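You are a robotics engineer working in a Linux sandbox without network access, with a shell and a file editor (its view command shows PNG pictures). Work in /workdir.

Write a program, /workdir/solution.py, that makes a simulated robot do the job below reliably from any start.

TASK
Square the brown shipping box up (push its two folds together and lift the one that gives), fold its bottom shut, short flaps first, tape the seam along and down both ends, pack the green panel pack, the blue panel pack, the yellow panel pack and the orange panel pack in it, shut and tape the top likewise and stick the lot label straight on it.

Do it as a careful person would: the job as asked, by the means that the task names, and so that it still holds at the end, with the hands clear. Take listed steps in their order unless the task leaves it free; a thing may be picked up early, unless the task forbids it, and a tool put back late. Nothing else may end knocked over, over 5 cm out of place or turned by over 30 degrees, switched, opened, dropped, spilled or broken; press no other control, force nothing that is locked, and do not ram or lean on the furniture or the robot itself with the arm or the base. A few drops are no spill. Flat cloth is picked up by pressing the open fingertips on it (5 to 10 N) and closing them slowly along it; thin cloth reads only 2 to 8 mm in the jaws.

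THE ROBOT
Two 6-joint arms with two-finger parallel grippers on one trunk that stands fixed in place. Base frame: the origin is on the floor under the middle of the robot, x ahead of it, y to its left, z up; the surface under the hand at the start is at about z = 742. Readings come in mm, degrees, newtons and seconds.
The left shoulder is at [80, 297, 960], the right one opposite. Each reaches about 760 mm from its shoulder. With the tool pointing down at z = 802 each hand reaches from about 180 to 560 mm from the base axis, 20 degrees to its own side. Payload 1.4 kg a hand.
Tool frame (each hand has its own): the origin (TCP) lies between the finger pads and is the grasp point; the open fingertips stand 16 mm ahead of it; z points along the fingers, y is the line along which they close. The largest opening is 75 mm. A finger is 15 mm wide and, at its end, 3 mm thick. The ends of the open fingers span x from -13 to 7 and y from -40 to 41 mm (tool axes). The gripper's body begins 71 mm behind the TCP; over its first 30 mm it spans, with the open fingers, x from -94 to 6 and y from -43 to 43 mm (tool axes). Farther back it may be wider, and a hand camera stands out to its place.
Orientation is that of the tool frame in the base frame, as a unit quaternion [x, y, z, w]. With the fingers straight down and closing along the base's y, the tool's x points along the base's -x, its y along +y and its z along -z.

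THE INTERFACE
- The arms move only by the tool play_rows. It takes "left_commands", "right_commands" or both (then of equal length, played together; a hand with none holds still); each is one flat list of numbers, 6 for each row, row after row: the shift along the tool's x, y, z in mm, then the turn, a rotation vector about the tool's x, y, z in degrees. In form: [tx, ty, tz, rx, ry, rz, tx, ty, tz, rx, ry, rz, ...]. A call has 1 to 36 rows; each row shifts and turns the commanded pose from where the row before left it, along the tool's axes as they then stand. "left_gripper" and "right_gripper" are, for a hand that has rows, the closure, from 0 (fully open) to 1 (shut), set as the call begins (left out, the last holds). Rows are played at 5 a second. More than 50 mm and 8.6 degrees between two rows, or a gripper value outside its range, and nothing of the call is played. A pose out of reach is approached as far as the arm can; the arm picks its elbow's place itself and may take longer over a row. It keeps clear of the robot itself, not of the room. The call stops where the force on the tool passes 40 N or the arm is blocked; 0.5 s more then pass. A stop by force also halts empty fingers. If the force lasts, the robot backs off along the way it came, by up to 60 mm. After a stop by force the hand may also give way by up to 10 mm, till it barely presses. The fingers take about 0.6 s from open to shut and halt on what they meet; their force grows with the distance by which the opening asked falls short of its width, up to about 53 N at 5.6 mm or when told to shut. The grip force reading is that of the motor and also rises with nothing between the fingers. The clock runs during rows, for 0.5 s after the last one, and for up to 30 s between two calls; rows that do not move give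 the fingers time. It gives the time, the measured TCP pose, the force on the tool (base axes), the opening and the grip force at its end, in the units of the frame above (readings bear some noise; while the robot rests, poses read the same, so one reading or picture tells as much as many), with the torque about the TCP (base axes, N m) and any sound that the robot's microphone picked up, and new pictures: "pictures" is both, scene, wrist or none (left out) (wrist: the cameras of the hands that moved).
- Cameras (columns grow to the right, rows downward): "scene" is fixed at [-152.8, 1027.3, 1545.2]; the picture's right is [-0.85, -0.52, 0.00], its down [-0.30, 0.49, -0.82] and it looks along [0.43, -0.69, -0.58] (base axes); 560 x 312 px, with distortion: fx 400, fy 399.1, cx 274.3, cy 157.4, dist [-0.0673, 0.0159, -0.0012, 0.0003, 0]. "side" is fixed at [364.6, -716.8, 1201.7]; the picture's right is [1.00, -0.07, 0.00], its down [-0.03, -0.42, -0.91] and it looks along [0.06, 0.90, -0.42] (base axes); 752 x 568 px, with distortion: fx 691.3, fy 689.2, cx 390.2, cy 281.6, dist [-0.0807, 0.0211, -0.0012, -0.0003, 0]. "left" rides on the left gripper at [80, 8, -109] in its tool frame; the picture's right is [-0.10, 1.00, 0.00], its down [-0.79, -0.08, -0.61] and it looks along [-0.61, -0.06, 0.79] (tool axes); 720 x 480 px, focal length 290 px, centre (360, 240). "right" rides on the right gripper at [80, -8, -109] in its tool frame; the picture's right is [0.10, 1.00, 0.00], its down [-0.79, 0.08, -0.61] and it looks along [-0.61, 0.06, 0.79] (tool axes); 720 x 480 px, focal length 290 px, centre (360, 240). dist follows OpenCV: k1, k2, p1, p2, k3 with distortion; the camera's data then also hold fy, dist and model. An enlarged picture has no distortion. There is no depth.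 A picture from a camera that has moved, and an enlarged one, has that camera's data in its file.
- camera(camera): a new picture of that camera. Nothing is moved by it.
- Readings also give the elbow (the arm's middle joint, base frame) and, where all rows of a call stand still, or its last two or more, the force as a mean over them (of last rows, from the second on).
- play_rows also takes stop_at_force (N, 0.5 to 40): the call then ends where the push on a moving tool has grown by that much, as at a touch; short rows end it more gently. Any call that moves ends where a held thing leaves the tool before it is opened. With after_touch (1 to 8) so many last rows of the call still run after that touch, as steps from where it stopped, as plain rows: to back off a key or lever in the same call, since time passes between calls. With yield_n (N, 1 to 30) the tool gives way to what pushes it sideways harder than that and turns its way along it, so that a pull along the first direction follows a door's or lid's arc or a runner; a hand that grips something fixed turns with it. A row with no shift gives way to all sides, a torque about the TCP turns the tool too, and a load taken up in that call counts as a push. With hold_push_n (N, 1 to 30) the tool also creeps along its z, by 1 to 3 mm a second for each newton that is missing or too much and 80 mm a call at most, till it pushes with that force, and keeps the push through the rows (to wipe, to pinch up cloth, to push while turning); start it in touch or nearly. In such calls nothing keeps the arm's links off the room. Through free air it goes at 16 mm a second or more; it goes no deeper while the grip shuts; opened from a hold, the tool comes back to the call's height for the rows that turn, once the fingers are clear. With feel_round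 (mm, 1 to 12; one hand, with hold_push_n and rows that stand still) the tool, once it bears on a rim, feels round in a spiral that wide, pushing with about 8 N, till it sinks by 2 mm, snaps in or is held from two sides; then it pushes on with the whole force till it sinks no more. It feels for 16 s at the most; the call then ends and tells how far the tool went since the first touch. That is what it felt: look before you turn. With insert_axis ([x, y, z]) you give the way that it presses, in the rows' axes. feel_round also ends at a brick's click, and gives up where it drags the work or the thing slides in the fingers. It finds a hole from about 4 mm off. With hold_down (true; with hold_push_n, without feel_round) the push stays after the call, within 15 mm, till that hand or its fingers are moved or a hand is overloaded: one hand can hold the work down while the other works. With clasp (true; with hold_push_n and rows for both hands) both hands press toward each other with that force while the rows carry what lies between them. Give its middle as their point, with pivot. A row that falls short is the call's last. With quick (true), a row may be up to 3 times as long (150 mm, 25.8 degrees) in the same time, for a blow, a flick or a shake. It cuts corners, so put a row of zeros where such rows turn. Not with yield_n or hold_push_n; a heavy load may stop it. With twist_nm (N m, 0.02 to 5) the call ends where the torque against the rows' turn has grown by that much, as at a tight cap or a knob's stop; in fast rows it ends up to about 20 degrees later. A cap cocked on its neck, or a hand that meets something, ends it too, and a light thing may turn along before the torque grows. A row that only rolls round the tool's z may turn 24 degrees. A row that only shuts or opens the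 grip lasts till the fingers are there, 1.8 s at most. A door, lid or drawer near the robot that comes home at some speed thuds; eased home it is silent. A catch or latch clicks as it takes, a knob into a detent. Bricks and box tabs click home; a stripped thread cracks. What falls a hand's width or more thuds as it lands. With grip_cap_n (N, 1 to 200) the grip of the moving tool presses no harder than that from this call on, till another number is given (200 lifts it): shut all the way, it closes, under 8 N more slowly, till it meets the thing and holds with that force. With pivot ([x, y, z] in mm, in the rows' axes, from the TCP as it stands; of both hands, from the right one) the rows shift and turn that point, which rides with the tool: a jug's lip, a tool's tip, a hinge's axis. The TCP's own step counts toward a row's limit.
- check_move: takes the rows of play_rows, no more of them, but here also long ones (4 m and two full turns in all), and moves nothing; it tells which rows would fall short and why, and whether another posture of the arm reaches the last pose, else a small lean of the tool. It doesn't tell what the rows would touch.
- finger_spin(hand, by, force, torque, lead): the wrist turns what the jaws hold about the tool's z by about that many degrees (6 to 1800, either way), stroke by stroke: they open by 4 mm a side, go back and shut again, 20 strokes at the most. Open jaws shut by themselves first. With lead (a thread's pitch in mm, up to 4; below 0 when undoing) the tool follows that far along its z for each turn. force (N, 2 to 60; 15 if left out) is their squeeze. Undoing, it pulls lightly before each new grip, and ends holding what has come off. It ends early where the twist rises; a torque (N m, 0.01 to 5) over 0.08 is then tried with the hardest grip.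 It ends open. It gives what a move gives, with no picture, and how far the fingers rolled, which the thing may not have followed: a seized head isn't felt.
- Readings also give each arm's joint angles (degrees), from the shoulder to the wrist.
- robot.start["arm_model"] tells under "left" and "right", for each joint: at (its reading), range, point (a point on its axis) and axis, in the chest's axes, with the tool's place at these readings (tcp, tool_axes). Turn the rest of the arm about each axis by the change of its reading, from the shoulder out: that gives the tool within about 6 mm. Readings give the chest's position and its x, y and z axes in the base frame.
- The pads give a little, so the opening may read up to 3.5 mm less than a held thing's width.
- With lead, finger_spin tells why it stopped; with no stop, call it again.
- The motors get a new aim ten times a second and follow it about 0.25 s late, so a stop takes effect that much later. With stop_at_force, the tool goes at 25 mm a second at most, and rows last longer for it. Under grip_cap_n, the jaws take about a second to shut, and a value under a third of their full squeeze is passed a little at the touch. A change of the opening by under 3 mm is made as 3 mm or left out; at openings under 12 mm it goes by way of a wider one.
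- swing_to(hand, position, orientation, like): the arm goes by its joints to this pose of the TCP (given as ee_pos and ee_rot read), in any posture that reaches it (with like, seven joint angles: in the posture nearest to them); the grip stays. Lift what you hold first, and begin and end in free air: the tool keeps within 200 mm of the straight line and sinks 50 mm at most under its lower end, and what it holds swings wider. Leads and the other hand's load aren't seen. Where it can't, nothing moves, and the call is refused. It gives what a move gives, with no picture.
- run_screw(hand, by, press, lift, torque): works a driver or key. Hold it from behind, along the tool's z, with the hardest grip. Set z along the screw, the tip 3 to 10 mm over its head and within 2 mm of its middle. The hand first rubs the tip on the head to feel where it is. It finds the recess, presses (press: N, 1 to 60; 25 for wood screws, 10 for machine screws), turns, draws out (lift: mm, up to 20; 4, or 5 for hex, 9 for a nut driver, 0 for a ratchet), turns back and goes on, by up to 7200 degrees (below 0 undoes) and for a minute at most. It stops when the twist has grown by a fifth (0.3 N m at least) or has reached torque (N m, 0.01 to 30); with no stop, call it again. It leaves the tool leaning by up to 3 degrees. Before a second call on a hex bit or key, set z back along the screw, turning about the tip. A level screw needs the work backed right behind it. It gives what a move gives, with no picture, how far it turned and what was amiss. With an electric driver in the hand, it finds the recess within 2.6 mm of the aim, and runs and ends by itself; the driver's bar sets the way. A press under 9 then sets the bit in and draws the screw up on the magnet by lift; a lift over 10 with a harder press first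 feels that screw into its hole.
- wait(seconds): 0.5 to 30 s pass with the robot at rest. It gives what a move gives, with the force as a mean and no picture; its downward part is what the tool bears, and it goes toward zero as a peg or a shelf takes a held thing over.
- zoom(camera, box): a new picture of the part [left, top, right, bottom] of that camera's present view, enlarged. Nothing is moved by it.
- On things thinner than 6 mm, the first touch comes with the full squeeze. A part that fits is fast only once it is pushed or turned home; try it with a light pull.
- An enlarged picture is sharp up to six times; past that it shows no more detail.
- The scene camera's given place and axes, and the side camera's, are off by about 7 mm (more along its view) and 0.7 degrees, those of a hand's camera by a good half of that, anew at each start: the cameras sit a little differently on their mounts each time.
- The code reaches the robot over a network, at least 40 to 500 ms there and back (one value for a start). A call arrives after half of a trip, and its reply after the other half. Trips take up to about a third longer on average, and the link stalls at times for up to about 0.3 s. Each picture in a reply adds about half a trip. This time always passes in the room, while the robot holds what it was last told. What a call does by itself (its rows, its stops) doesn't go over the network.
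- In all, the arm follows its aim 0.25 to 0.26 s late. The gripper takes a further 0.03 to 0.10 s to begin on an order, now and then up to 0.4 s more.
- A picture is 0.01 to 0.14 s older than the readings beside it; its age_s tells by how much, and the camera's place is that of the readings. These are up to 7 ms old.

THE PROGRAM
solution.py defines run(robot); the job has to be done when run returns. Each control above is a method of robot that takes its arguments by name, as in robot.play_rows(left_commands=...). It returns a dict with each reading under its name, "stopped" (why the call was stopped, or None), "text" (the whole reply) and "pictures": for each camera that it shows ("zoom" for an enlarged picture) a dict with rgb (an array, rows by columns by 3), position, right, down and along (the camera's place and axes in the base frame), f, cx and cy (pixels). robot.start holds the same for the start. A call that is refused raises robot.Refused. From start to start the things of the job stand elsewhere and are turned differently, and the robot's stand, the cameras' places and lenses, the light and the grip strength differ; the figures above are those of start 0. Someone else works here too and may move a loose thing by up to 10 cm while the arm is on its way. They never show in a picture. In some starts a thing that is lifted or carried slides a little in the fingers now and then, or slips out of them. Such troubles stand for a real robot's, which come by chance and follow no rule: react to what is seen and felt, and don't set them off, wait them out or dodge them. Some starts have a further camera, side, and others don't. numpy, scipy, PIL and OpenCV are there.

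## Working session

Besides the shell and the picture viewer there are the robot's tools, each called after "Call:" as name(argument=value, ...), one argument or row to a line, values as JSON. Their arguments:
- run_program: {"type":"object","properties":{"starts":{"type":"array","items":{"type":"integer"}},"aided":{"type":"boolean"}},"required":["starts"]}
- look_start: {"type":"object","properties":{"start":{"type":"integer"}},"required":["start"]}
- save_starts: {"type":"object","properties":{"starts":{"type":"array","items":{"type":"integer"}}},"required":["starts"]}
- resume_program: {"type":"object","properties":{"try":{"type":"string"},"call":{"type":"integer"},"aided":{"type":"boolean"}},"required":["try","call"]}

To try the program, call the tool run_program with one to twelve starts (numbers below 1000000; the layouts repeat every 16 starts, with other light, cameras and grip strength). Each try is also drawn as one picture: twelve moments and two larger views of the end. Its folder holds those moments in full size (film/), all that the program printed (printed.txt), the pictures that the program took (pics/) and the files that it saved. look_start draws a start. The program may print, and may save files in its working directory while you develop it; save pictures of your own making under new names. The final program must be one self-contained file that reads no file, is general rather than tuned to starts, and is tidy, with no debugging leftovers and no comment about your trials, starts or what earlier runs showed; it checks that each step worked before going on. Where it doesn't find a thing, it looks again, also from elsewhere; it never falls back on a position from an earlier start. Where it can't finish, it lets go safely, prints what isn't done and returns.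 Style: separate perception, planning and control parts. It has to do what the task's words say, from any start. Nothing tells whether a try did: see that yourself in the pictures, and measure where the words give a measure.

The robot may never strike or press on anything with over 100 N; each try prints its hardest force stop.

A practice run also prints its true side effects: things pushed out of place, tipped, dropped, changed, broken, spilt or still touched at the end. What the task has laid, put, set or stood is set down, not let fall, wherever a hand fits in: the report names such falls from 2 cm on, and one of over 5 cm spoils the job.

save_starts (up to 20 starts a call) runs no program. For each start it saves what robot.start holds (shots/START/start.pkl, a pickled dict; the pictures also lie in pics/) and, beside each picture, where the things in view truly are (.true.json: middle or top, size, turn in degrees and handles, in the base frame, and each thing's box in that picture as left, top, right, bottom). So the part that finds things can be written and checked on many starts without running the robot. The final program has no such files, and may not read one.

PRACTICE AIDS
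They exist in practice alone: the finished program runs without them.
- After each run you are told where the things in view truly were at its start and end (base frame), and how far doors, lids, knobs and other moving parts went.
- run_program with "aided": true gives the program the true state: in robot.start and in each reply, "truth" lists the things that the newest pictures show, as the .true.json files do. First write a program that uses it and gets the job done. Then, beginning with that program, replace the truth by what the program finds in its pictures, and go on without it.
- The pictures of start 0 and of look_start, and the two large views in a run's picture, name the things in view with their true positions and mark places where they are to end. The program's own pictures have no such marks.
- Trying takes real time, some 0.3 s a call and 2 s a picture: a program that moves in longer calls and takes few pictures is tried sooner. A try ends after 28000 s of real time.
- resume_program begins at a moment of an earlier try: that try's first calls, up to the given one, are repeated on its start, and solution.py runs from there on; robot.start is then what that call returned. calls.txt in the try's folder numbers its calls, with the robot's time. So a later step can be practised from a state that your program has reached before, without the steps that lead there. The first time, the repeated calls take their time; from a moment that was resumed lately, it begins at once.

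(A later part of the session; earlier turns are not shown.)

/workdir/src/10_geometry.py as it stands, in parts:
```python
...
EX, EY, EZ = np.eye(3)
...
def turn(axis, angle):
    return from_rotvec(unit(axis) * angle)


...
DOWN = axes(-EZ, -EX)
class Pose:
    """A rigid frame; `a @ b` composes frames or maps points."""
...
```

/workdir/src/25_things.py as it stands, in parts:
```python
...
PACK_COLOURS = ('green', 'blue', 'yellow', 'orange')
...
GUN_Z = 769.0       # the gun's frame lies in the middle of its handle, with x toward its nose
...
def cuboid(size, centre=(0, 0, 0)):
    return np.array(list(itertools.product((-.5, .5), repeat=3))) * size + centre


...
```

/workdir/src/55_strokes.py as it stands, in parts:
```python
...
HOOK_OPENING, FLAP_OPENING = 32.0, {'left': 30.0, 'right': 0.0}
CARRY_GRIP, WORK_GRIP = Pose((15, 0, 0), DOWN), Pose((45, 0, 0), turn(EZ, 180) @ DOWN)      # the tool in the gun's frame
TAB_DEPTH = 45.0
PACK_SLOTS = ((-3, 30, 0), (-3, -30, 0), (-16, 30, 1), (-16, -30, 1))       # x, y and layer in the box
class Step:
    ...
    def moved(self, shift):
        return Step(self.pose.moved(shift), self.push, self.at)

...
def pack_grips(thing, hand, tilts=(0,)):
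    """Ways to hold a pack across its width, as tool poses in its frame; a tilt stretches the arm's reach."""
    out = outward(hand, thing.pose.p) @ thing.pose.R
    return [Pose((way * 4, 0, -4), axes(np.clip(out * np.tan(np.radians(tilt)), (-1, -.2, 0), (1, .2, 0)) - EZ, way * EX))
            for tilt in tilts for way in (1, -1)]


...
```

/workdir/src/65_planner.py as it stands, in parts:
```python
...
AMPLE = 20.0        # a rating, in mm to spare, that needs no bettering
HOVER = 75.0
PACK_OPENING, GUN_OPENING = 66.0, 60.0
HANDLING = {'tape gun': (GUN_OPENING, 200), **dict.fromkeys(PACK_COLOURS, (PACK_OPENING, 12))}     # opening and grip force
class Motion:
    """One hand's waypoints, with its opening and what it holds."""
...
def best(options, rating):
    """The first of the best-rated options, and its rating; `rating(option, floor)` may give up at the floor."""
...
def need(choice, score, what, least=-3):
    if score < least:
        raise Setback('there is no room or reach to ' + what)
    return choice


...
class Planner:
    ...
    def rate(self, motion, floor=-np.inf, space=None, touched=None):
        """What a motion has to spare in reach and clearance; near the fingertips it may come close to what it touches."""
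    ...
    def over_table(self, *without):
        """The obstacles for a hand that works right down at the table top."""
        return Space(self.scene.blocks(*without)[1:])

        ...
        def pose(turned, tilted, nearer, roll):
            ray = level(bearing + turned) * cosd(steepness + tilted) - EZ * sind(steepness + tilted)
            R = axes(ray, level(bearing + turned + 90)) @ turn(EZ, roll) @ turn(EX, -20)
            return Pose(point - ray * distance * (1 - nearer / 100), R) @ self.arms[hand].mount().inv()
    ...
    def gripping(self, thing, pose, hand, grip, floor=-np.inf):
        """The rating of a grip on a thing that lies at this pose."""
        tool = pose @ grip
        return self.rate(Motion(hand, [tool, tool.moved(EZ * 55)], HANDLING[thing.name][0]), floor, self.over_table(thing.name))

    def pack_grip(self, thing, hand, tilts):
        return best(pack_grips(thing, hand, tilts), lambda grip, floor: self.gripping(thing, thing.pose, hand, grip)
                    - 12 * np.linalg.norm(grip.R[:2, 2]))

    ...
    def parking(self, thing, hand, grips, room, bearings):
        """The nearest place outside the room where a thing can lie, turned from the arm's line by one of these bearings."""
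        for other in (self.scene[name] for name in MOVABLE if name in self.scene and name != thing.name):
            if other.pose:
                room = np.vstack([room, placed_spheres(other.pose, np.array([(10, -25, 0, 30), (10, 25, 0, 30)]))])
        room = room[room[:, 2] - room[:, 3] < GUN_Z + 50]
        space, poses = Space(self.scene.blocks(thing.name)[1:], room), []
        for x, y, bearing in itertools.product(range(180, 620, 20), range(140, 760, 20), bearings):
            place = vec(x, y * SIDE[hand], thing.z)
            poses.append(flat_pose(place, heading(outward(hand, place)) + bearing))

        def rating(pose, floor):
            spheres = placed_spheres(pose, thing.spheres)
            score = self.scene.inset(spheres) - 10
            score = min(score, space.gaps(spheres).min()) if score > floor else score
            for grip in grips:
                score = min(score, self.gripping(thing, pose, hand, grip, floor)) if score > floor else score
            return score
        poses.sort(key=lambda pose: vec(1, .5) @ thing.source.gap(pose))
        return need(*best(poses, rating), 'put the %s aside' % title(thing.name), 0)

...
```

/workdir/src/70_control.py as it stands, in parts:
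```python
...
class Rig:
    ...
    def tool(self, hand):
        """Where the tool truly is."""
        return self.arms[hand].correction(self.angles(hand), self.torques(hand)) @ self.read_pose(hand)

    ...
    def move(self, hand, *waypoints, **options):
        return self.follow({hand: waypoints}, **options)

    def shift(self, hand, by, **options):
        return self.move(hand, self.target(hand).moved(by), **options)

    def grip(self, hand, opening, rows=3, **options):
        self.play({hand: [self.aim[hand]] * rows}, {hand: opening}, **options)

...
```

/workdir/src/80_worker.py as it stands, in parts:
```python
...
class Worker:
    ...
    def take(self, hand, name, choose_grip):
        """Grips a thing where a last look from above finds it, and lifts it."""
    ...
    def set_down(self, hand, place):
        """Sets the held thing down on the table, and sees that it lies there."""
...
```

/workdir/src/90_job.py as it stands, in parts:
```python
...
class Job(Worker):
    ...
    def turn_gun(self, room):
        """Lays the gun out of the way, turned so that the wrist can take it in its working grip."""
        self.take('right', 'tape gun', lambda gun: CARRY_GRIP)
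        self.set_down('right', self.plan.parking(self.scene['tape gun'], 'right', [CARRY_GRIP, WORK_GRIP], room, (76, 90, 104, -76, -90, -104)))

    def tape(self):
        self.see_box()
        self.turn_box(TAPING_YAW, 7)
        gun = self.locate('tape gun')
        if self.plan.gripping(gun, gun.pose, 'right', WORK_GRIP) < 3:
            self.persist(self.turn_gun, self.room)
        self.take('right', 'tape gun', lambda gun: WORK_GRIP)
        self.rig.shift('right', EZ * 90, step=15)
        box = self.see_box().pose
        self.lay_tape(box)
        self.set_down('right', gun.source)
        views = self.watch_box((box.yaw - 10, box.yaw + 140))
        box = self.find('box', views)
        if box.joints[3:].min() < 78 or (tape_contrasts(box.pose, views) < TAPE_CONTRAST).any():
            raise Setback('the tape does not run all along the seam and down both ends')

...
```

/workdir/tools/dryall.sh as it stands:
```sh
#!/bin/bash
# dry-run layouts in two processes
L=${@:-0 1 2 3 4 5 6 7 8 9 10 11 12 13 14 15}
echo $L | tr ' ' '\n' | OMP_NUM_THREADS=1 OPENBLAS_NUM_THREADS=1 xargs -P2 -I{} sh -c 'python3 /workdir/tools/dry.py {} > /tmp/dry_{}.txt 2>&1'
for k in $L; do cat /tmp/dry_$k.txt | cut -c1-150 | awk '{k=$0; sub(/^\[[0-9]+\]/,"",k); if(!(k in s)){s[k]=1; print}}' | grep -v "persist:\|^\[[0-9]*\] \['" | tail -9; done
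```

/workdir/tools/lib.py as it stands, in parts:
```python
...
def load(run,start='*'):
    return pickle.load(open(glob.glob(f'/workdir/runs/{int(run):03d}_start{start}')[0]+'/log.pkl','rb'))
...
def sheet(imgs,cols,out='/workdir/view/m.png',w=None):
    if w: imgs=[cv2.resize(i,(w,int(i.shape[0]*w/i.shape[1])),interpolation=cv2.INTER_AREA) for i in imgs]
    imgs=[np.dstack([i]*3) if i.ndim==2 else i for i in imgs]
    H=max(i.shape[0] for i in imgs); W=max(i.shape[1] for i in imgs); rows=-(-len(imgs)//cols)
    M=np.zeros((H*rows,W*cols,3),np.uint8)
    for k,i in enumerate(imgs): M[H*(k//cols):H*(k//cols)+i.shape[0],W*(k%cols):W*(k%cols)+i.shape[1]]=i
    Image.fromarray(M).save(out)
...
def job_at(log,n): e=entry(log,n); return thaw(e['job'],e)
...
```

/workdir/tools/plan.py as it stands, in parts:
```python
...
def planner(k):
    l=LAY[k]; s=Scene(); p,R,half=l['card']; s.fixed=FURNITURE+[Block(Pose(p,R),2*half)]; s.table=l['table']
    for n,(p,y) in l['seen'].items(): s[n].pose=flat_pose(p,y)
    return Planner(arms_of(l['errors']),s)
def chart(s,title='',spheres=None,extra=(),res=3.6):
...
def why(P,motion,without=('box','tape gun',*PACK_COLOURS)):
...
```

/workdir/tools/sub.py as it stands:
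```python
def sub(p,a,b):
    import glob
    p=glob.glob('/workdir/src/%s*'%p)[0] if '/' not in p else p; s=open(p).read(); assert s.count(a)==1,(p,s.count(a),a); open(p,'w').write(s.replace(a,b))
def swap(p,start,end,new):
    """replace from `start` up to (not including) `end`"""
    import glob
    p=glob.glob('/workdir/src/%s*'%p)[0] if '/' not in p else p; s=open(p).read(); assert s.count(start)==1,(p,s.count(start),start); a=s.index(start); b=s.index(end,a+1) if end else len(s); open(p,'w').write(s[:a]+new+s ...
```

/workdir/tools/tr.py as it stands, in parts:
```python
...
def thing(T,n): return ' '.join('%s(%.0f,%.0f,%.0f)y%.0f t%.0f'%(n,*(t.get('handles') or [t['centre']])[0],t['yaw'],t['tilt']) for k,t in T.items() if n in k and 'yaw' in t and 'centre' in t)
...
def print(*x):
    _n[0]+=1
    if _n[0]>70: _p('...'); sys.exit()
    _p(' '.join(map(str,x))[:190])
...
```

```bash
cd /workdir && cat tools/lib.py | head -60; cat tools/tr.py; python3 tools/tr.py 0 11 138 146 | cut -c1-200;  python3 tools/tr.py 0 7 296 301 | cut -c1-200
```

```text
# offline helpers: exec the src modules, load logs, build Views
import glob,pickle,sys,os,json,time
for _f in sorted(glob.glob('/workdir/src/*.py')): exec(compile(open(_f).read(),_f,'exec'))
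np.set_printoptions(precision=1, suppress=True, linewidth=200)
from PIL import Image
def load(run,start='*'):
    return pickle.load(open(glob.glob(f'/workdir/runs/{int(run):03d}_start{start}')[0]+'/log.pkl','rb'))
def arms_of(errors):
    arms={h:Arm(h) for h in HANDS}
    for h in HANDS: arms[h].errors=np.array(errors[h],float)
    return arms
def views_of(log,arms=None):
    """{call: View} for hand pictures and their zooms"""
    arms=arms or arms_of(log[-1]['errors']); out={}; last=None
    for k,e in enumerate(log):
        if 'left_joint angles' in e: last=e
        elif last is None: last=e['read']
        for c,p in (e.get('pictures') or {}).items():
            h=c if c in HANDS else None
            if c=='zoom':
                h=[h for h in HANDS if np.linalg.norm(np.array(p['position'])-last[h+'_ee_pos'])<150]; h=h[0] if h else None
            if h: out[(e.get('n',k),c)]=View(p,arms[h],np.array(last[h+'_joint angles'])[[0,1,3,4,5,6]],last[h+'_width'])
    for a in arms.values():
        g=[v.rgb[400:450,200:500].mean((0,1)) for (n,c),v in out.items() if v.arm is a and c!='zoom']
        if g: a.grey=np.mean(g,0)
    return out
def ortho(view,frame,xr,yr,res=.5):
    xs=np.arange(*xr,res); ys=np.arange(yr[1],yr[0],-res); X,Y=np.meshgrid(xs,ys)
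    px,d=view.project(frame@np.stack([X,Y,0*X],-1)); px[d<5]=-10
    return cv2.remap(view.rgb,px.astype(np.float32),None,cv2.INTER_LINEAR)
def grid(img,xr,yr,res=.5,step=20):
    img=img.copy()
    for x in range(int(np.ceil(xr[0]/step))*step,int(xr[1]),step):
        c=int((x-xr[0])/res); img[::3,c]=(0,255,255); cv2.putText(img,str(x),(c+1,10),0,.33,(255,255,0))
    for y in range(int(np.ceil(yr[0]/step))*step,int(yr[1]),step):
        r=int((yr[1]-y)/res)-1; img[r,::3]=(0,255,255); cv2.putText(img,str(y),(0,r-1),0,.33,(255,255,0))
    return img
def sheet(imgs,cols,out='/workdir/view/m.png',w=None):
    if w: imgs=[cv2.resize(i,(w,int(i.shape[0]*w/i.shape[1])),interpolation=cv2.INTER_AREA) for i in imgs]
    imgs=[np.dstack([i]*3) if i.ndim==2 else i for i in imgs]
    H=max(i.shape[0] for i in imgs); W=max(i.shape[1] for i in imgs); rows=-(-len(imgs)//cols)
    M=np.zeros((H*rows,W*cols,3),np.uint8)
    for k,i in enumerate(imgs): M[H*(k//cols):H*(k//cols)+i.shape[0],W*(k%cols):W*(k%cols)+i.shape[1]]=i
    Image.fromarray(M).save(out)
def triangulate(pairs):
    A=np.zeros((3,3)); b=np.zeros(3)
    for v,px in pairs:
        d=v.rays(px); P=np.eye(3)-np.outer(d,d); A+=P; b+=P@v.pose.p
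    p=np.linalg.solve(A,b); return p,[round(float(np.linalg.norm(v.project(p)[0]-px)),1) for v,px in pairs]
def draw(view,shape,s,img=None,col=(255,0,255)):
    img=view.rgb.copy() if img is None else img
    for parts in shape.layers(*s.joints).values():
        for p in parts:
            px,d=view.project(s.pose@p)
            if d.min()>10: cv2.polylines(img,[cv2.convexHull(np.round(px*8).astype(np.int32))],True,col,1,cv2.LINE_AA,3)
    return img
MC=dict(table=(0,70,40),grey=(110,110,110),green=(0,255,0),card=(200,160,110),red=(255,0,0),orange=(255,128,0),yellow=(255,255,0),blue=(0,80,255),white=(255,255,255))
def classes(v):
    im=np.zeros_like(v.rgb)
    for k,c in MC.items(): im[v.masks[k]>0]=c
#!/usr/bin/env python3
# tr.py RUN START [from [to]] [-a] [-t name,name]: trace of a run (RUN 0 = dry); default only calls with news
import sys,glob,pickle,numpy as np
a=[x for x in sys.argv[1:]]; allc='-a' in a; names=[]
if '-t' in a: i=a.index('-t'); names=a[i+1].split(','); del a[i:i+2]
hands='-h' in a
a=[x for x in a if x[0]!='-']
d=glob.glob(('/tmp/dry' if int(a[0])==0 else '/workdir/runs')+f'/{int(a[0]):03d}_start{a[1]}')[0]; L=pickle.load(open(d+'/log.pkl','rb'))
def num(x,end=0):
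    if x[0]!='@': return int(x)
    return next((e['n'] for e in L if any(s.startswith(f'STEP {int(x[1:])+end} ') for s in e['say'])),9999)
lo=num(a[2]) if len(a)>2 else 0; hi=num(a[3],1) if len(a)>3 else 9999
def box(T):
    if 'box' not in T: return ''
    g=lambda n:'%.0f'%T['box '+n]['now'] if 'box '+n in T else '?'
    b=T['box']; o='box(%.0f,%.0f,%.0f)y%.0f t%.0f'%(*b['centre'],b['yaw'],b['tilt'])
    if 'box back wall' in T and b['tilt']>45: o='mid(%.0f,%.0f,%.0f)y%.0f t%.0f'%(*(np.add(b['centre'],T['box back wall']['centre'])/2),b['yaw'],b['tilt'])
    return o+' w'+g('right wall')+' B'+'/'.join(g(s+' bottom flap') for s in('left','right','front','back'))+' T'+'/'.join(g(s+' top flap') for s in('left','right','front','back'))
def thing(T,n): return ' '.join('%s(%.0f,%.0f,%.0f)y%.0f t%.0f'%(n,*(t.get('handles') or [t['centre']])[0],t['yaw'],t['tilt']) for k,t in T.items() if n in k and 'yaw' in t and 'centre' in t)
last=None
_p=print; _n=[0]
def print(*x):
    _n[0]+=1
    if _n[0]>70: _p('...'); sys.exit()
    _p(' '.join(map(str,x))[:190])
for e in L:
    if not lo<=e['n']<=hi: continue
    st=' '.join(box(e['truth']) if n=='box' else thing(e['truth'],n) for n in names or ['box'])
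    snd=[f'{k}:{str(v)[:70]}' for k,v in e.items() if 'sound' in k or 'reach' in k or k=='stopped' and v]
    say=[s for s in e['say'] if allc or not s.startswith('need look')]
    if allc or st!=last or snd or say or e.get('cpu',0)>8:
        h=' '.join('%s%s F%s w%s'%(k[0],np.round(e[k+'_ee_pos']).astype(int).tolist(),np.round(e[k+'_force']).astype(int).tolist(),e[k+'_width']) for k in('left','right') if k+'_commands' in e['args']).replace(', ',',') if hands else ''
        print(e['n'],'%.0fs'%e.get('time',0),'>'.join(e['where'][-3:]),''.join(k[0].upper() for k in e['args'] if 'commands' in k),'cpu%.0f'%e['cpu'] if e.get('cpu',0)>2 else '',h,st if st!=last else '',*snd)
        if say: print('      ',' | '.join(s.replace('overshoot ','ov ') for s in say)) if len(say)<3 else [print('      ',s) for s in say]
    last=st
138 316s perform>confirm_box>look LR   
       conf [410. -20. 919.] -92.9 [ 0. 80. 80. 48. 48.] share 1.0 doubt 0.5
144 333s see_box>watch_box>look LR   
       see box [410. -20. 919.] -48.0 [ 0. 80. 80. 48. 48.] share 1.0 doubt 0.5 | PRINT Trying again: there is no room or reach to reach the tape gun.
145 335s tape>recover LR   
       PRINT Trying again: there is no room or reach to reach the tape gun.
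146 336s tape>recover LR   
       PRINT Trying again: there is no room or reach to reach the tape gun.
296 710s pack R   
300 717s pack>look R   
       STEP 9 pack the orange panel pack
       need grip the orange panel pack -8.58
       PRINT Trying again: there is no room or reach to reach the orange panel pack.
301 718s recover LR   
       need grip the orange panel pack -8.58 | PRINT Trying again: there is no room or reach to reach the orange panel pack.
```

```bash
cd /workdir && sed -n 60,200p tools/lib.py; cat tools/plan.py; cat src/20_arm.py; python3 - <<'E'
import pickle,numpy as np
L=pickle.load(open('/workdir/tools/layouts.pkl','rb'))
for k in range(16):
    T=L[k]['truth']
    print(k,' '.join('%s(%.0f,%.0f,%.0f)'%(n[:3],*(t.get('handles') or [t['centre']])[0][:2],t['yaw']) for n,t in T.items() if n in('box','red tape gun','label feeder') or 'pack' in n),'seen' in L[k])
E
```

```text
    for k,c in MC.items(): im[v.masks[k]>0]=c
    im[v.clear==0]//=3; return im
import io,zlib
class Spy: pass
def thaw(b,reading=None):
    class U(pickle.Unpickler):
        def persistent_load(s,n): return reading if n=='<reading>' else None if n[0]=='<' else globals()[n]
    return U(io.BytesIO(zlib.decompress(b))).load()
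def entry(log,n): return [e for e in log if e['n']==n][0] if n>=0 else log[n]
def job_at(log,n): e=entry(log,n); return thaw(e['job'],e)
def pics(log,lo=0,hi=9999,arms=None):
    """new-style log -> list of Views (with .n, .truth)"""
    arms=arms or job_at(log,-1).rig.arms; out=[]
    for e in log:
        for v in e['views'] if lo<=e['n']<=hi else ():
            out.append(View(dict(v['picture'],rgb=cv2.imdecode(v['picture']['rgb'],1)),arms[v['hand']],v['q'],v['opening'],v['torques'],v['screens'].astype(float))); out[-1].n=e['n']; out[-1].truth=e['truth']
    return out
def tagged(v,img=None):
    img=(v.rgb if img is None else img).copy(); cv2.putText(img,'%d %s'%(v.n,v.arm.hand[0]),(5,470),0,1,(255,255,0),2); return img
exec(open('/workdir/tools/lib.py').read())
LAY=pickle.load(open('/workdir/tools/layouts.pkl','rb'))
def planner(k):
    l=LAY[k]; s=Scene(); p,R,half=l['card']; s.fixed=FURNITURE+[Block(Pose(p,R),2*half)]; s.table=l['table']
    for n,(p,y) in l['seen'].items(): s[n].pose=flat_pose(p,y)
    return Planner(arms_of(l['errors']),s)
def chart(s,title='',spheres=None,extra=(),res=3.6):
    im=np.full((int(720/res),int(1440/res),3),255,np.uint8); px=lambda P:np.round(np.column_stack([640-np.asarray(P)[:,1],800-np.asarray(P)[:,0]])/res).astype(np.int32)
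    cv2.fillConvexPoly(im,px(s.table),(205,235,215))
    for x in range(100,800,100): im[px([(x,0)])[0,1],::4]=120
    for y in range(-700,601,100): im[::4,px([(0,y)])[0,0]]=120 if y else 0
    for x in spheres if spheres is not None else (): cv2.circle(im,tuple(px([x])[0].tolist()),int(x[3]/res),(255,150,255),1)
    c=s.fixed[2]; cv2.polylines(im,[px(c.pose@np.array([(-28,-235,-165),(-28,235,-165)]))],False,(0,0,0),2)
    for n,t in s.items():
        for b in t.blocks() if t.pose else (): cv2.fillConvexPoly(im,cv2.convexHull(px(b.corners())),{'box':MC['card'],'tape gun':(255,0,0),'lot label':(90,90,90),**MC}[n])
    for b in extra: cv2.polylines(im,[cv2.convexHull(px(b.corners()))],True,(0,0,255),1)
    cv2.putText(im,str(title),(3,15),0,.5,(0,0,0)); return im
def why(P,motion,without=('box','tape gun',*PACK_COLOURS)):
    r=P.rate(motion); worst=(r,'reach')
    obs={'table':P.scene.fixed[:1],'trunk':P.scene.fixed[1:2],'card':P.scene.fixed[2:3],**{n:t.blocks() for n,t in P.scene.items() if n not in without and t.pose}}
    for k,st in enumerate(motion.steps):
        sp=P.spheres(motion,st)
        for n,b in obs.items():
            g=Space(b).gaps(sp); i=g.argmin(); part='fing' if i<38 else 'body' if i<53 else 'cam' if i<59 else 'load' if i<len(sp)-17 else 'wrist' if i<len(sp)-13 else 'arm'
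            worst=min(worst,(g[i],'%s/%s@%d'%(n.split()[-1],part,k)))
    return worst
# ======================================================================================
# Arm kinematics
# ======================================================================================

JOINT_RANGE = np.array([[-148, 173], [-88, 118], [2, 166], [-88, 88], [2, 178], [-118, 118]], float)
JOINT_FLEX = vec(0, .05, .03, .4, .6, .2)       # degrees per N m
JOINT_GIVE = vec(.716, .716, .716, 5.73, 5.73, 5.73)       # degrees per N m by which a motor trails its command
JOINT_PLAY = vec(0, 0, 0, .1, .1, .06)          # degrees, taken up by gravity
UPPER_ARM, FOREARM, WRIST_LINK, HAND_LENGTH, HAND_OFFSET = 264.0, np.hypot(60, 245), 74.1, 166.25, 44.0
WIDEST = 75.0
CAMERA_MOUNT = {
    'left': Pose((81.2, 9.15, -110.05), axes((-.6092, -.059, .7908), (-.0967, .9953, 0))),
    'right': Pose((80.1, -7.85, -109.2), axes((-.6091, .0602, .7908), (.098, .9952, 0)))}


def outward(hand, point):
    """The level direction from a hand's shoulder to a point."""
    return unit((point - vec(60, 300 * SIDE[hand], 0)) * (1, 1, 0))


class Arm:
    """One arm: its nominal kinematics, and how far the real one departs from its readings."""

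    def __init__(self, hand):
        self.hand, s = hand, SIDE[hand]
        self.side = s
        self.points = np.array([[60, 300 * s, 919.1], [80, 300 * s, 960], [80, 300 * s, 1224], [20, 300 * s, 1469],
                                [-19.5, 300 * s, 1543.1], [20, 264.8 * s, 1543.1]])
        self.axes = np.array([[0, 0, -s], [0, 1, 0], [0, 1, 0], [0, 1, 0], [-s, 0, 0], [0, 1, 0]], float)
        self.zero_tool = Pose((64, 133.8 * s, 1543.1), axes((0, -s, 0), EX))
        self.errors = np.zeros(15)      # joint offsets (6), base shift (3), camera shift (3), camera turn (3)
        self.grey = vec(55, 55, 55)     # how its camera shows its own grey gripper

    def chain(self, q):
        """Nominal tool pose, and a point on and the direction of each joint's axis."""
        R, t, points, directions = np.eye(3), np.zeros(3), [], []
        for point, axis, angle in zip(self.points, self.axes, q):
            points.append(R @ point + t)
            directions.append(R @ axis)
            R = R @ from_rotvec(axis * angle)
            t = points[-1] - R @ point
        return Pose(t, R) @ self.zero_tool, np.array(points), np.array(directions)

    def forward(self, q):
        return self.chain(q)[0]

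    def inverse(self, pose):
        """Nominal joint angles (elbow up) and the arm's spare length; below 0 is out of reach."""
        s = self.side
        wrist = pose.p - HAND_OFFSET * pose.R[:, 0] - HAND_LENGTH * pose.R[:, 2] - vec(60, 300 * s, 960)
        azimuth = heading(wrist)
        x, _, z = (turn(EZ, -azimuth) @ pose.R).T
        pitch = np.degrees(np.arctan2(z[0], z[2]))
        pitch += 360 * (pitch < -70)
        out = np.hypot(wrist[0], wrist[1]) - 20 - WRIST_LINK * sind(pitch)
        up = wrist[2] - WRIST_LINK * cosd(pitch)
        span = np.hypot(out, up)
        bend = np.arccos(np.clip((span ** 2 - UPPER_ARM ** 2 - FOREARM ** 2) / (2 * UPPER_ARM * FOREARM), -1, 1))
        shoulder = np.degrees(np.arctan2(out, up) - np.arctan2(FOREARM * np.sin(bend), UPPER_ARM + FOREARM * np.cos(bend)))
        elbow = np.degrees(bend + np.arctan2(60, 245))
        x0 = vec(cosd(pitch), 0, -sind(pitch))
        q = vec(-s * azimuth, shoulder, elbow, pitch - shoulder - elbow, np.degrees(np.arccos(np.clip(-s * z[1], -1, 1))),
                -s * np.degrees(np.arctan2(np.cross(x0, x) @ z, x0 @ x)))
        return q, UPPER_ARM + FOREARM - span

    def bend(self, q):
        """True minus read joint angles: offsets, and flex and play under the arm's own weight."""
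        tool, points, directions = self.chain(q)
        wrist = tool @ (-HAND_OFFSET, 0, -HAND_LENGTH)
        centres = np.array([points[0], (points[1] + points[2]) / 2, (points[2] + points[3]) / 2, (points[3] + wrist) / 2,
                            wrist, tool @ (-36, 0, -91)])
        weights = vec(0, 12.2, 8.3, 4.5, 3.4, 4.9)
        lever = np.cumsum((weights[:, None] * centres)[::-1], 0)[::-1] - np.cumsum(weights[::-1])[::-1, None] * points
        torque = (lever[:, 0] * directions[:, 1] - lever[:, 1] * directions[:, 0]) / 1000
        return self.errors[:6] + JOINT_FLEX * torque + JOINT_PLAY * np.tanh(torque / .03)

    def torques(self, q, forces):
        """Joint torques from outside forces, each given as (point in the tool frame, force)."""
        tool, points, directions = self.chain(q)
        return sum(((np.cross(tool @ at - points, force) * directions).sum(1) / 1000 for at, force in forces), np.zeros(6))

    def correction(self, q, torques=0):
        """The motion that takes anything read on the hand at these angles to its true place."""
        return self.forward(q + self.bend(q) + JOINT_FLEX * torques).moved(self.errors[6:9]) @ self.forward(q).inv()

    def mount(self):
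        nominal = CAMERA_MOUNT[self.hand]
        return Pose(nominal.p + self.errors[9:12], from_rotvec(self.errors[12:15]) @ nominal.R)

    def angles_for(self, pose, forces=()):
        """The angles to ask for so that the tool truly has this pose under these forces, and their margin to the limits."""
        true, spare = self.inverse(pose.moved(-self.errors[6:9]))
        q = true - self.bend(true)
        if forces:
            q = q - (JOINT_FLEX + JOINT_GIVE) * self.torques(true, forces)
        return q, min((q - JOINT_RANGE[:, 0]).min(), (JOINT_RANGE[:, 1] - q).min(), spare / 2)

    def pose_at(self, q, forces=()):
        """Where the tool truly comes to rest when these angles are asked for."""
        true = q
        for _ in range(3):
            true = q + self.bend(true) + (JOINT_FLEX + JOINT_GIVE) * self.torques(true, forces)
        return self.forward(true).moved(self.errors[6:9])


0 box(430,105,-94) gre(298,418,-43) blu(335,299,27) yel(322,-218,-16) ora(494,-202,10) lab(434,429,-84) red(361,-359,6) True
1 box(466,70,-109) gre(342,334,-118) blu(492,295,-14) yel(259,-202,96) ora(400,-230,170) lab(545,411,-90) red(331,-374,-10) True
2 box(399,56,-103) gre(497,432,100) blu(545,254,-108) yel(317,-274,-14) ora(473,-274,-161) lab(428,312,-93) red(339,-429,1) True
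3 box(343,-61,-76) gre(283,133,-1) blu(208,236,-90) yel(233,-403,-106) ora(482,-419,-102) lab(433,251,-85) red(213,-584,2) True
4 box(442,-61,-100) gre(276,236,158) blu(307,132,107) yel(411,-356,-177) ora(556,-378,-34) lab(471,294,-97) red(408,-528,-5) True
5 box(485,28,-90) gre(349,305,62) blu(552,241,-32) yel(434,-283,116) ora(535,-287,172) lab(493,371,-66) red(462,-462,10) True
6 box(344,-63,-85) gre(477,362,-120) blu(372,193,-23) yel(390,-347,9) ora(517,-330,-128) lab(602,263,-66) red(358,-481,-8) True
7 box(363,-91,-82) gre(317,171,103) blu(550,85,-9) yel(388,-400,53) ora(596,-414,-40) red(337,-558,-22) lab(529,224,-74) True
8 box(437,-46,-99) gre(256,231,21) blu(530,169,-93) yel(273,-317,0) ora(404,-338,6) lab(492,315,-57) red(241,-468,-16) True
9 box(378,112,-80) gre(378,298,1) blu(230,365,-111) yel(317,-218,102) ora(486,-202,139) lab(398,425,-122) red(373,-376,1) True
10 box(486,90,-81) gre(336,258,88) blu(649,292,0) yel(384,-229,-80) ora(565,-235,22) lab(565,422,-48) red(428,-406,10) True
11 box(466,58,-82) gre(588,227,160) blu(382,225,-95) yel(414,-270,-153) ora(543,-287,8) lab(490,396,-83) red(506,-487,22) True
12 box(527,34,-84) gre(349,292,102) blu(572,258,172) yel(340,-277,-80) ora(516,-301,-119) lab(533,380,-100) red(412,-457,3) True
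13 box(308,2,-82) gre(425,203,-175) blu(295,290,-140) yel(317,-313,-169) ora(472,-334,-2) lab(436,340,-69) red(297,-476,-20) True
14 box(438,-23,-88) gre(441,373,-5) blu(459,195,31) yel(414,-341,-29) ora(530,-349,-29) red(392,-494,-17) lab(582,328,-84) True
15 box(482,4,-103) gre(311,184,-165) blu(280,266,12) yel(301,-319,-15) ora(608,-293,13) lab(417,381,-75) red(336,-451,-1) True
```

```bash
cd /workdir && cat > /tmp/a.py <<'E'
exec(open('/workdir/tools/plan.py').read())
for k in range(16):
    P=planner(k); g=P.scene['tape gun']; o=[]
    t=g.pose@CARRY_GRIP
    o.append('gun '+str([round(P.rate(Motion('right',[t.moved(EZ*h)]))) for h in (0,55,75)]))
    for c in PACK_COLOURS:
        th=P.scene[c]; h='left' if th.pose.p[1]>0 else 'right'
        gr,s=P.pack_grip(th,h,(0,12,25,40)); t=th.pose@gr
        if s<12: o.append('%s s%.0f tilt%.0f %s'%(c,s,np.degrees(np.arccos(-gr.R[2,2])),[round(P.rate(Motion(h,[t.moved(EZ*z)]))) for z in (0,55,75)]))
    print(k,*o)
E
python3 /tmp/a.py
```

```text
0 gun [20, 20, 20] orange s10 tilt0 [20, 20, 20]
1 gun [20, 20, 20] blue s5 tilt0 [20, 20, 20] orange s10 tilt25 [20, 20, 20]
2 gun [20, 20, 20]
3 gun [20, 20, 20] blue s-1 tilt0 [2, 20, 20]
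4 gun [20, 20, 20] yellow s8 tilt0 [20, 20, 20]
5 gun [20, 20, 20]
6 gun [20, 20, 20] yellow s8 tilt0 [20, 20, 20] orange s10 tilt0 [20, 20, 20]
7 gun [20, 20, 20]
8 gun [20, 20, 20] green s6 tilt0 [20, 20, 20] yellow s7 tilt0 [20, 20, 20] orange s8 tilt0 [20, 20, 20]
9 gun [20, 20, 20] green s2 tilt40 [20, 20, 20]
10 gun [20, 20, 20]
11 gun [0, -10, -16] green s7 tilt12 [20, 10, 3]
12 gun [20, 20, 20] blue s-0 tilt12 [20, 20, 19]
13 gun [20, 20, 20]
14 gun [20, 20, 20]
15 gun [20, 20, 20] blue s7 tilt0 [20, 20, 20]
```

```bash
cd /workdir && cat > /tmp/a.py <<'E'
exec(open('/workdir/tools/plan.py').read())
log=pickle.load(open('/tmp/dry/000_start7/log.pkl','rb'))
J=job_at(log,300); P=J.plan; th=P.scene['orange']; print(th.pose.p,th.pose.yaw,P.scene['tape gun'].pose.p,P.scene['tape gun'].pose.yaw,J.spot.p)
for g in pack_grips(th,'right',(0,12,25,40)):
    t=th.pose@g; print(round(np.degrees(np.arccos(-g.R[2,2]))),round(P.gripping(th,th.pose,'right',g)),why(P,Motion('right',[t,t.moved(EZ*55)],66),('orange',)),[round(P.rate(Motion('right',[t.moved(EZ*z)]))) for z in (0,55,75)])
sheet([chart(planner(7).scene,'start',J.room[J.room[:,2]-J.room[:,3]<GUN_Z+50]),chart(P.scene,'300')],2)
E
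python3 /tmp/a.py; grep -n "DOWN =" src/*.py
```

```text
[ 597.  -418.1  780. ] 138.96539402456094 [ 380. -600.  769.] 32.84761026599459 [380.  20. 742.]
0 -80 (np.float64(-80.14226381465494), 'reach') [-68, -80, -86]
0 -85 (np.float64(-84.6530460163315), 'reach') [-85, -85, -85]
12 -6 (np.float64(-6.081168736763573), 'reach') [7, -6, -13]
12 -83 (np.float64(-82.63929598105796), 'reach') [-83, -83, -83]
24 -7 (np.float64(-7.2404084260172965), 'gun/fing@0') [20, 20, 20]
24 -77 (np.float64(-76.99317267868261), 'reach') [-77, -77, -77]
37 -9 (np.float64(-8.921533694747836), 'gun/fing@0') [20, 20, 20]
37 -74 (np.float64(-73.85520649334413), 'reach') [-74, -74, -74]
src/10_geometry.py:88:DOWN = axes(-EZ, -EX)
```

View /workdir/view/m.png

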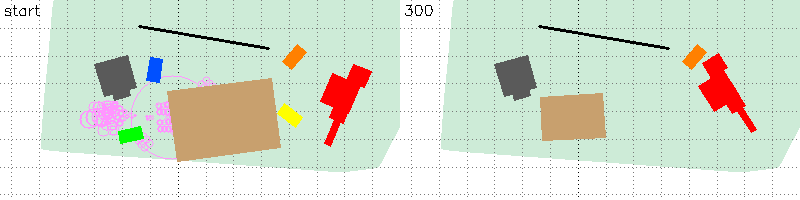

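```bash
cd /workdir && python3 - <<'E'
exec(open('tools/sub.py').read())
sub('55',"""CARRY_GRIP, WORK_GRIP = Pose((15, 0, 0), DOWN), Pose((45, 0, 0), turn(EZ, 180) @ DOWN)      # the tool in the gun's frame
""","""WORK_GRIP = Pose((45, 0, 0), turn(EZ, 180) @ DOWN)      # the tool in the gun's frame
CARRY_GRIPS = [Pose((15, 0, 0), turn(EY, -tilt) @ DOWN) for tilt in (0, 12, 25)]
""")
sub('65',"""np.array([(10, -25, 0, 30), (10, 25, 0, 30)])""","""np.column_stack([cuboid((24, 56, 0)), [30] * 8])""")
sub('65',"""    def pack_grip(self, thing, hand, tilts):
""","""    def carry_grip(self, gun, *places):
        \"\"\"The most upright grip that takes the gun from where it lies to these places.\"\"\"
        return need(*best(CARRY_GRIPS, lambda grip, floor: min(self.gripping(gun, pose, 'right', grip) for pose in (gun.pose, *places))
                          + 8 - 12 * np.linalg.norm(grip.R[:2, 2])), 'grip the tape gun')

    def pack_grip(self, thing, hand, tilts):
""")
sub('90',"""        self.take('right', 'tape gun', lambda gun: CARRY_GRIP)
        self.set_down('right', self.plan.parking(self.scene['tape gun'], 'right', [CARRY_GRIP, WORK_GRIP], room, (76, 90, 104, -76, -90, -104)))
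""","""        self.take('right', 'tape gun', self.plan.carry_grip)
        load = self.rig.loads['right']
        self.set_down('right', self.plan.parking(load.thing, 'right', [load.grip, WORK_GRIP], room, (76, 90, 104, -76, -90, -104)))
""")
sub('90',"""lambda gun: CARRY_GRIP)
            if moved""","""lambda gun: self.plan.carry_grip(gun, self.gun_home))
            if moved""")
E
python3 -c "
exec(open('/workdir/tools/lib.py').read())
print(CARRY_GRIPS[2].R[:,2]*100)"; ./build.py; tools/dryall.sh 7 11 4 10; python3 tools/tr.py 0 7 195 208 -a | cut -c1-150
```

```text
[ 42.3   0.  -90.6]
== layout 7
[205] ARMS TOUCH 0 move lay_tape
[463] reached step 15 t 1116.5
   cpu 33
== layout 11
[162] UNREACH right -9.9 [-28.4  66.1  14.4  97.9  85.9 103.3] move shift
[168] UNREACH right -5.7 [-27.5  64.6  17.3  93.7  84.8 100.5] travel go
[370] UNREACH right -9.7 [-28.4  65.9  14.9  97.7  85.9 103.3] move shift
[376] UNREACH right -5.1 [-27.5  64.9  17.6  93.1  84.8 100.5] travel go
[447] reached step 15 t 1073.7
   cpu 28
== layout 4
[442] reached step 15 t 1057.6
   cpu 28
== layout 10
[452] reached step 15 t 1090.0
   cpu 26
195 435s tape>lay_tape>grip L   
196 442s lay_tape>go>travel R   
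197 444s lay_tape>check_load>look R   
       conf [ 356.8 -254.  1022.5] -179.2 [] share 1.0 doubt 0.5 | load [45.  0. -0.] [  0.  -0. 180.]
198 447s tape>lay_tape>roll_on R   
       ov right 0.67
199 450s tape>lay_tape>roll_on R   
200 454s tape>lay_tape>roll_on R   
       ov right -1.04
201 457s tape>lay_tape>roll_on R   
202 460s tape>lay_tape L   
203 462s lay_tape>go>travel L   
204 466s tape>lay_tape L   
205 474s tape>lay_tape R   
       PRINT ARMS TOUCH 0 move lay_tape
206 477s tape>lay_tape R   
207 482s tape>lay_tape>roll_on R   
       ov right 0.15
208 487s tape>lay_tape>roll_on R   
```

```bash
cd /workdir && python3 - <<'E'
exec(open('tools/sub.py').read())
sub('65',"""        tool = pose @ grip
        return self.rate(Motion(hand, [tool, tool.moved(EZ * 55)], HANDLING[thing.name][0]), floor, self.over_table(thing.name))""",
"""        tool, lift = pose @ grip, GUN_LIFT if grip is WORK_GRIP else 55
        return self.rate(Motion(hand, [tool, tool.moved(EZ * lift)], HANDLING[thing.name][0]), floor, self.over_table(thing.name))""")
sub('65',"HOVER = 75.0\n","HOVER, GUN_LIFT = 75.0, 145.0\n")
sub('90',"self.rig.shift('right', EZ * 90, step=15)","self.rig.move('right', (gun.source @ WORK_GRIP).moved(EZ * GUN_LIFT), step=15)")
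E
./build.py; tools/dryall.sh 7 11 5 12
```

```text
== layout 7
[205] ARMS TOUCH 0 move lay_tape
[463] reached step 15 t 1116.5
   cpu 29
== layout 11
[449] reached step 15 t 1080.5
   cpu 24
== layout 5
[435] reached step 15 t 1052.7
   cpu 22
== layout 12
[422] reached step 15 t 1044.2
   cpu 21
```

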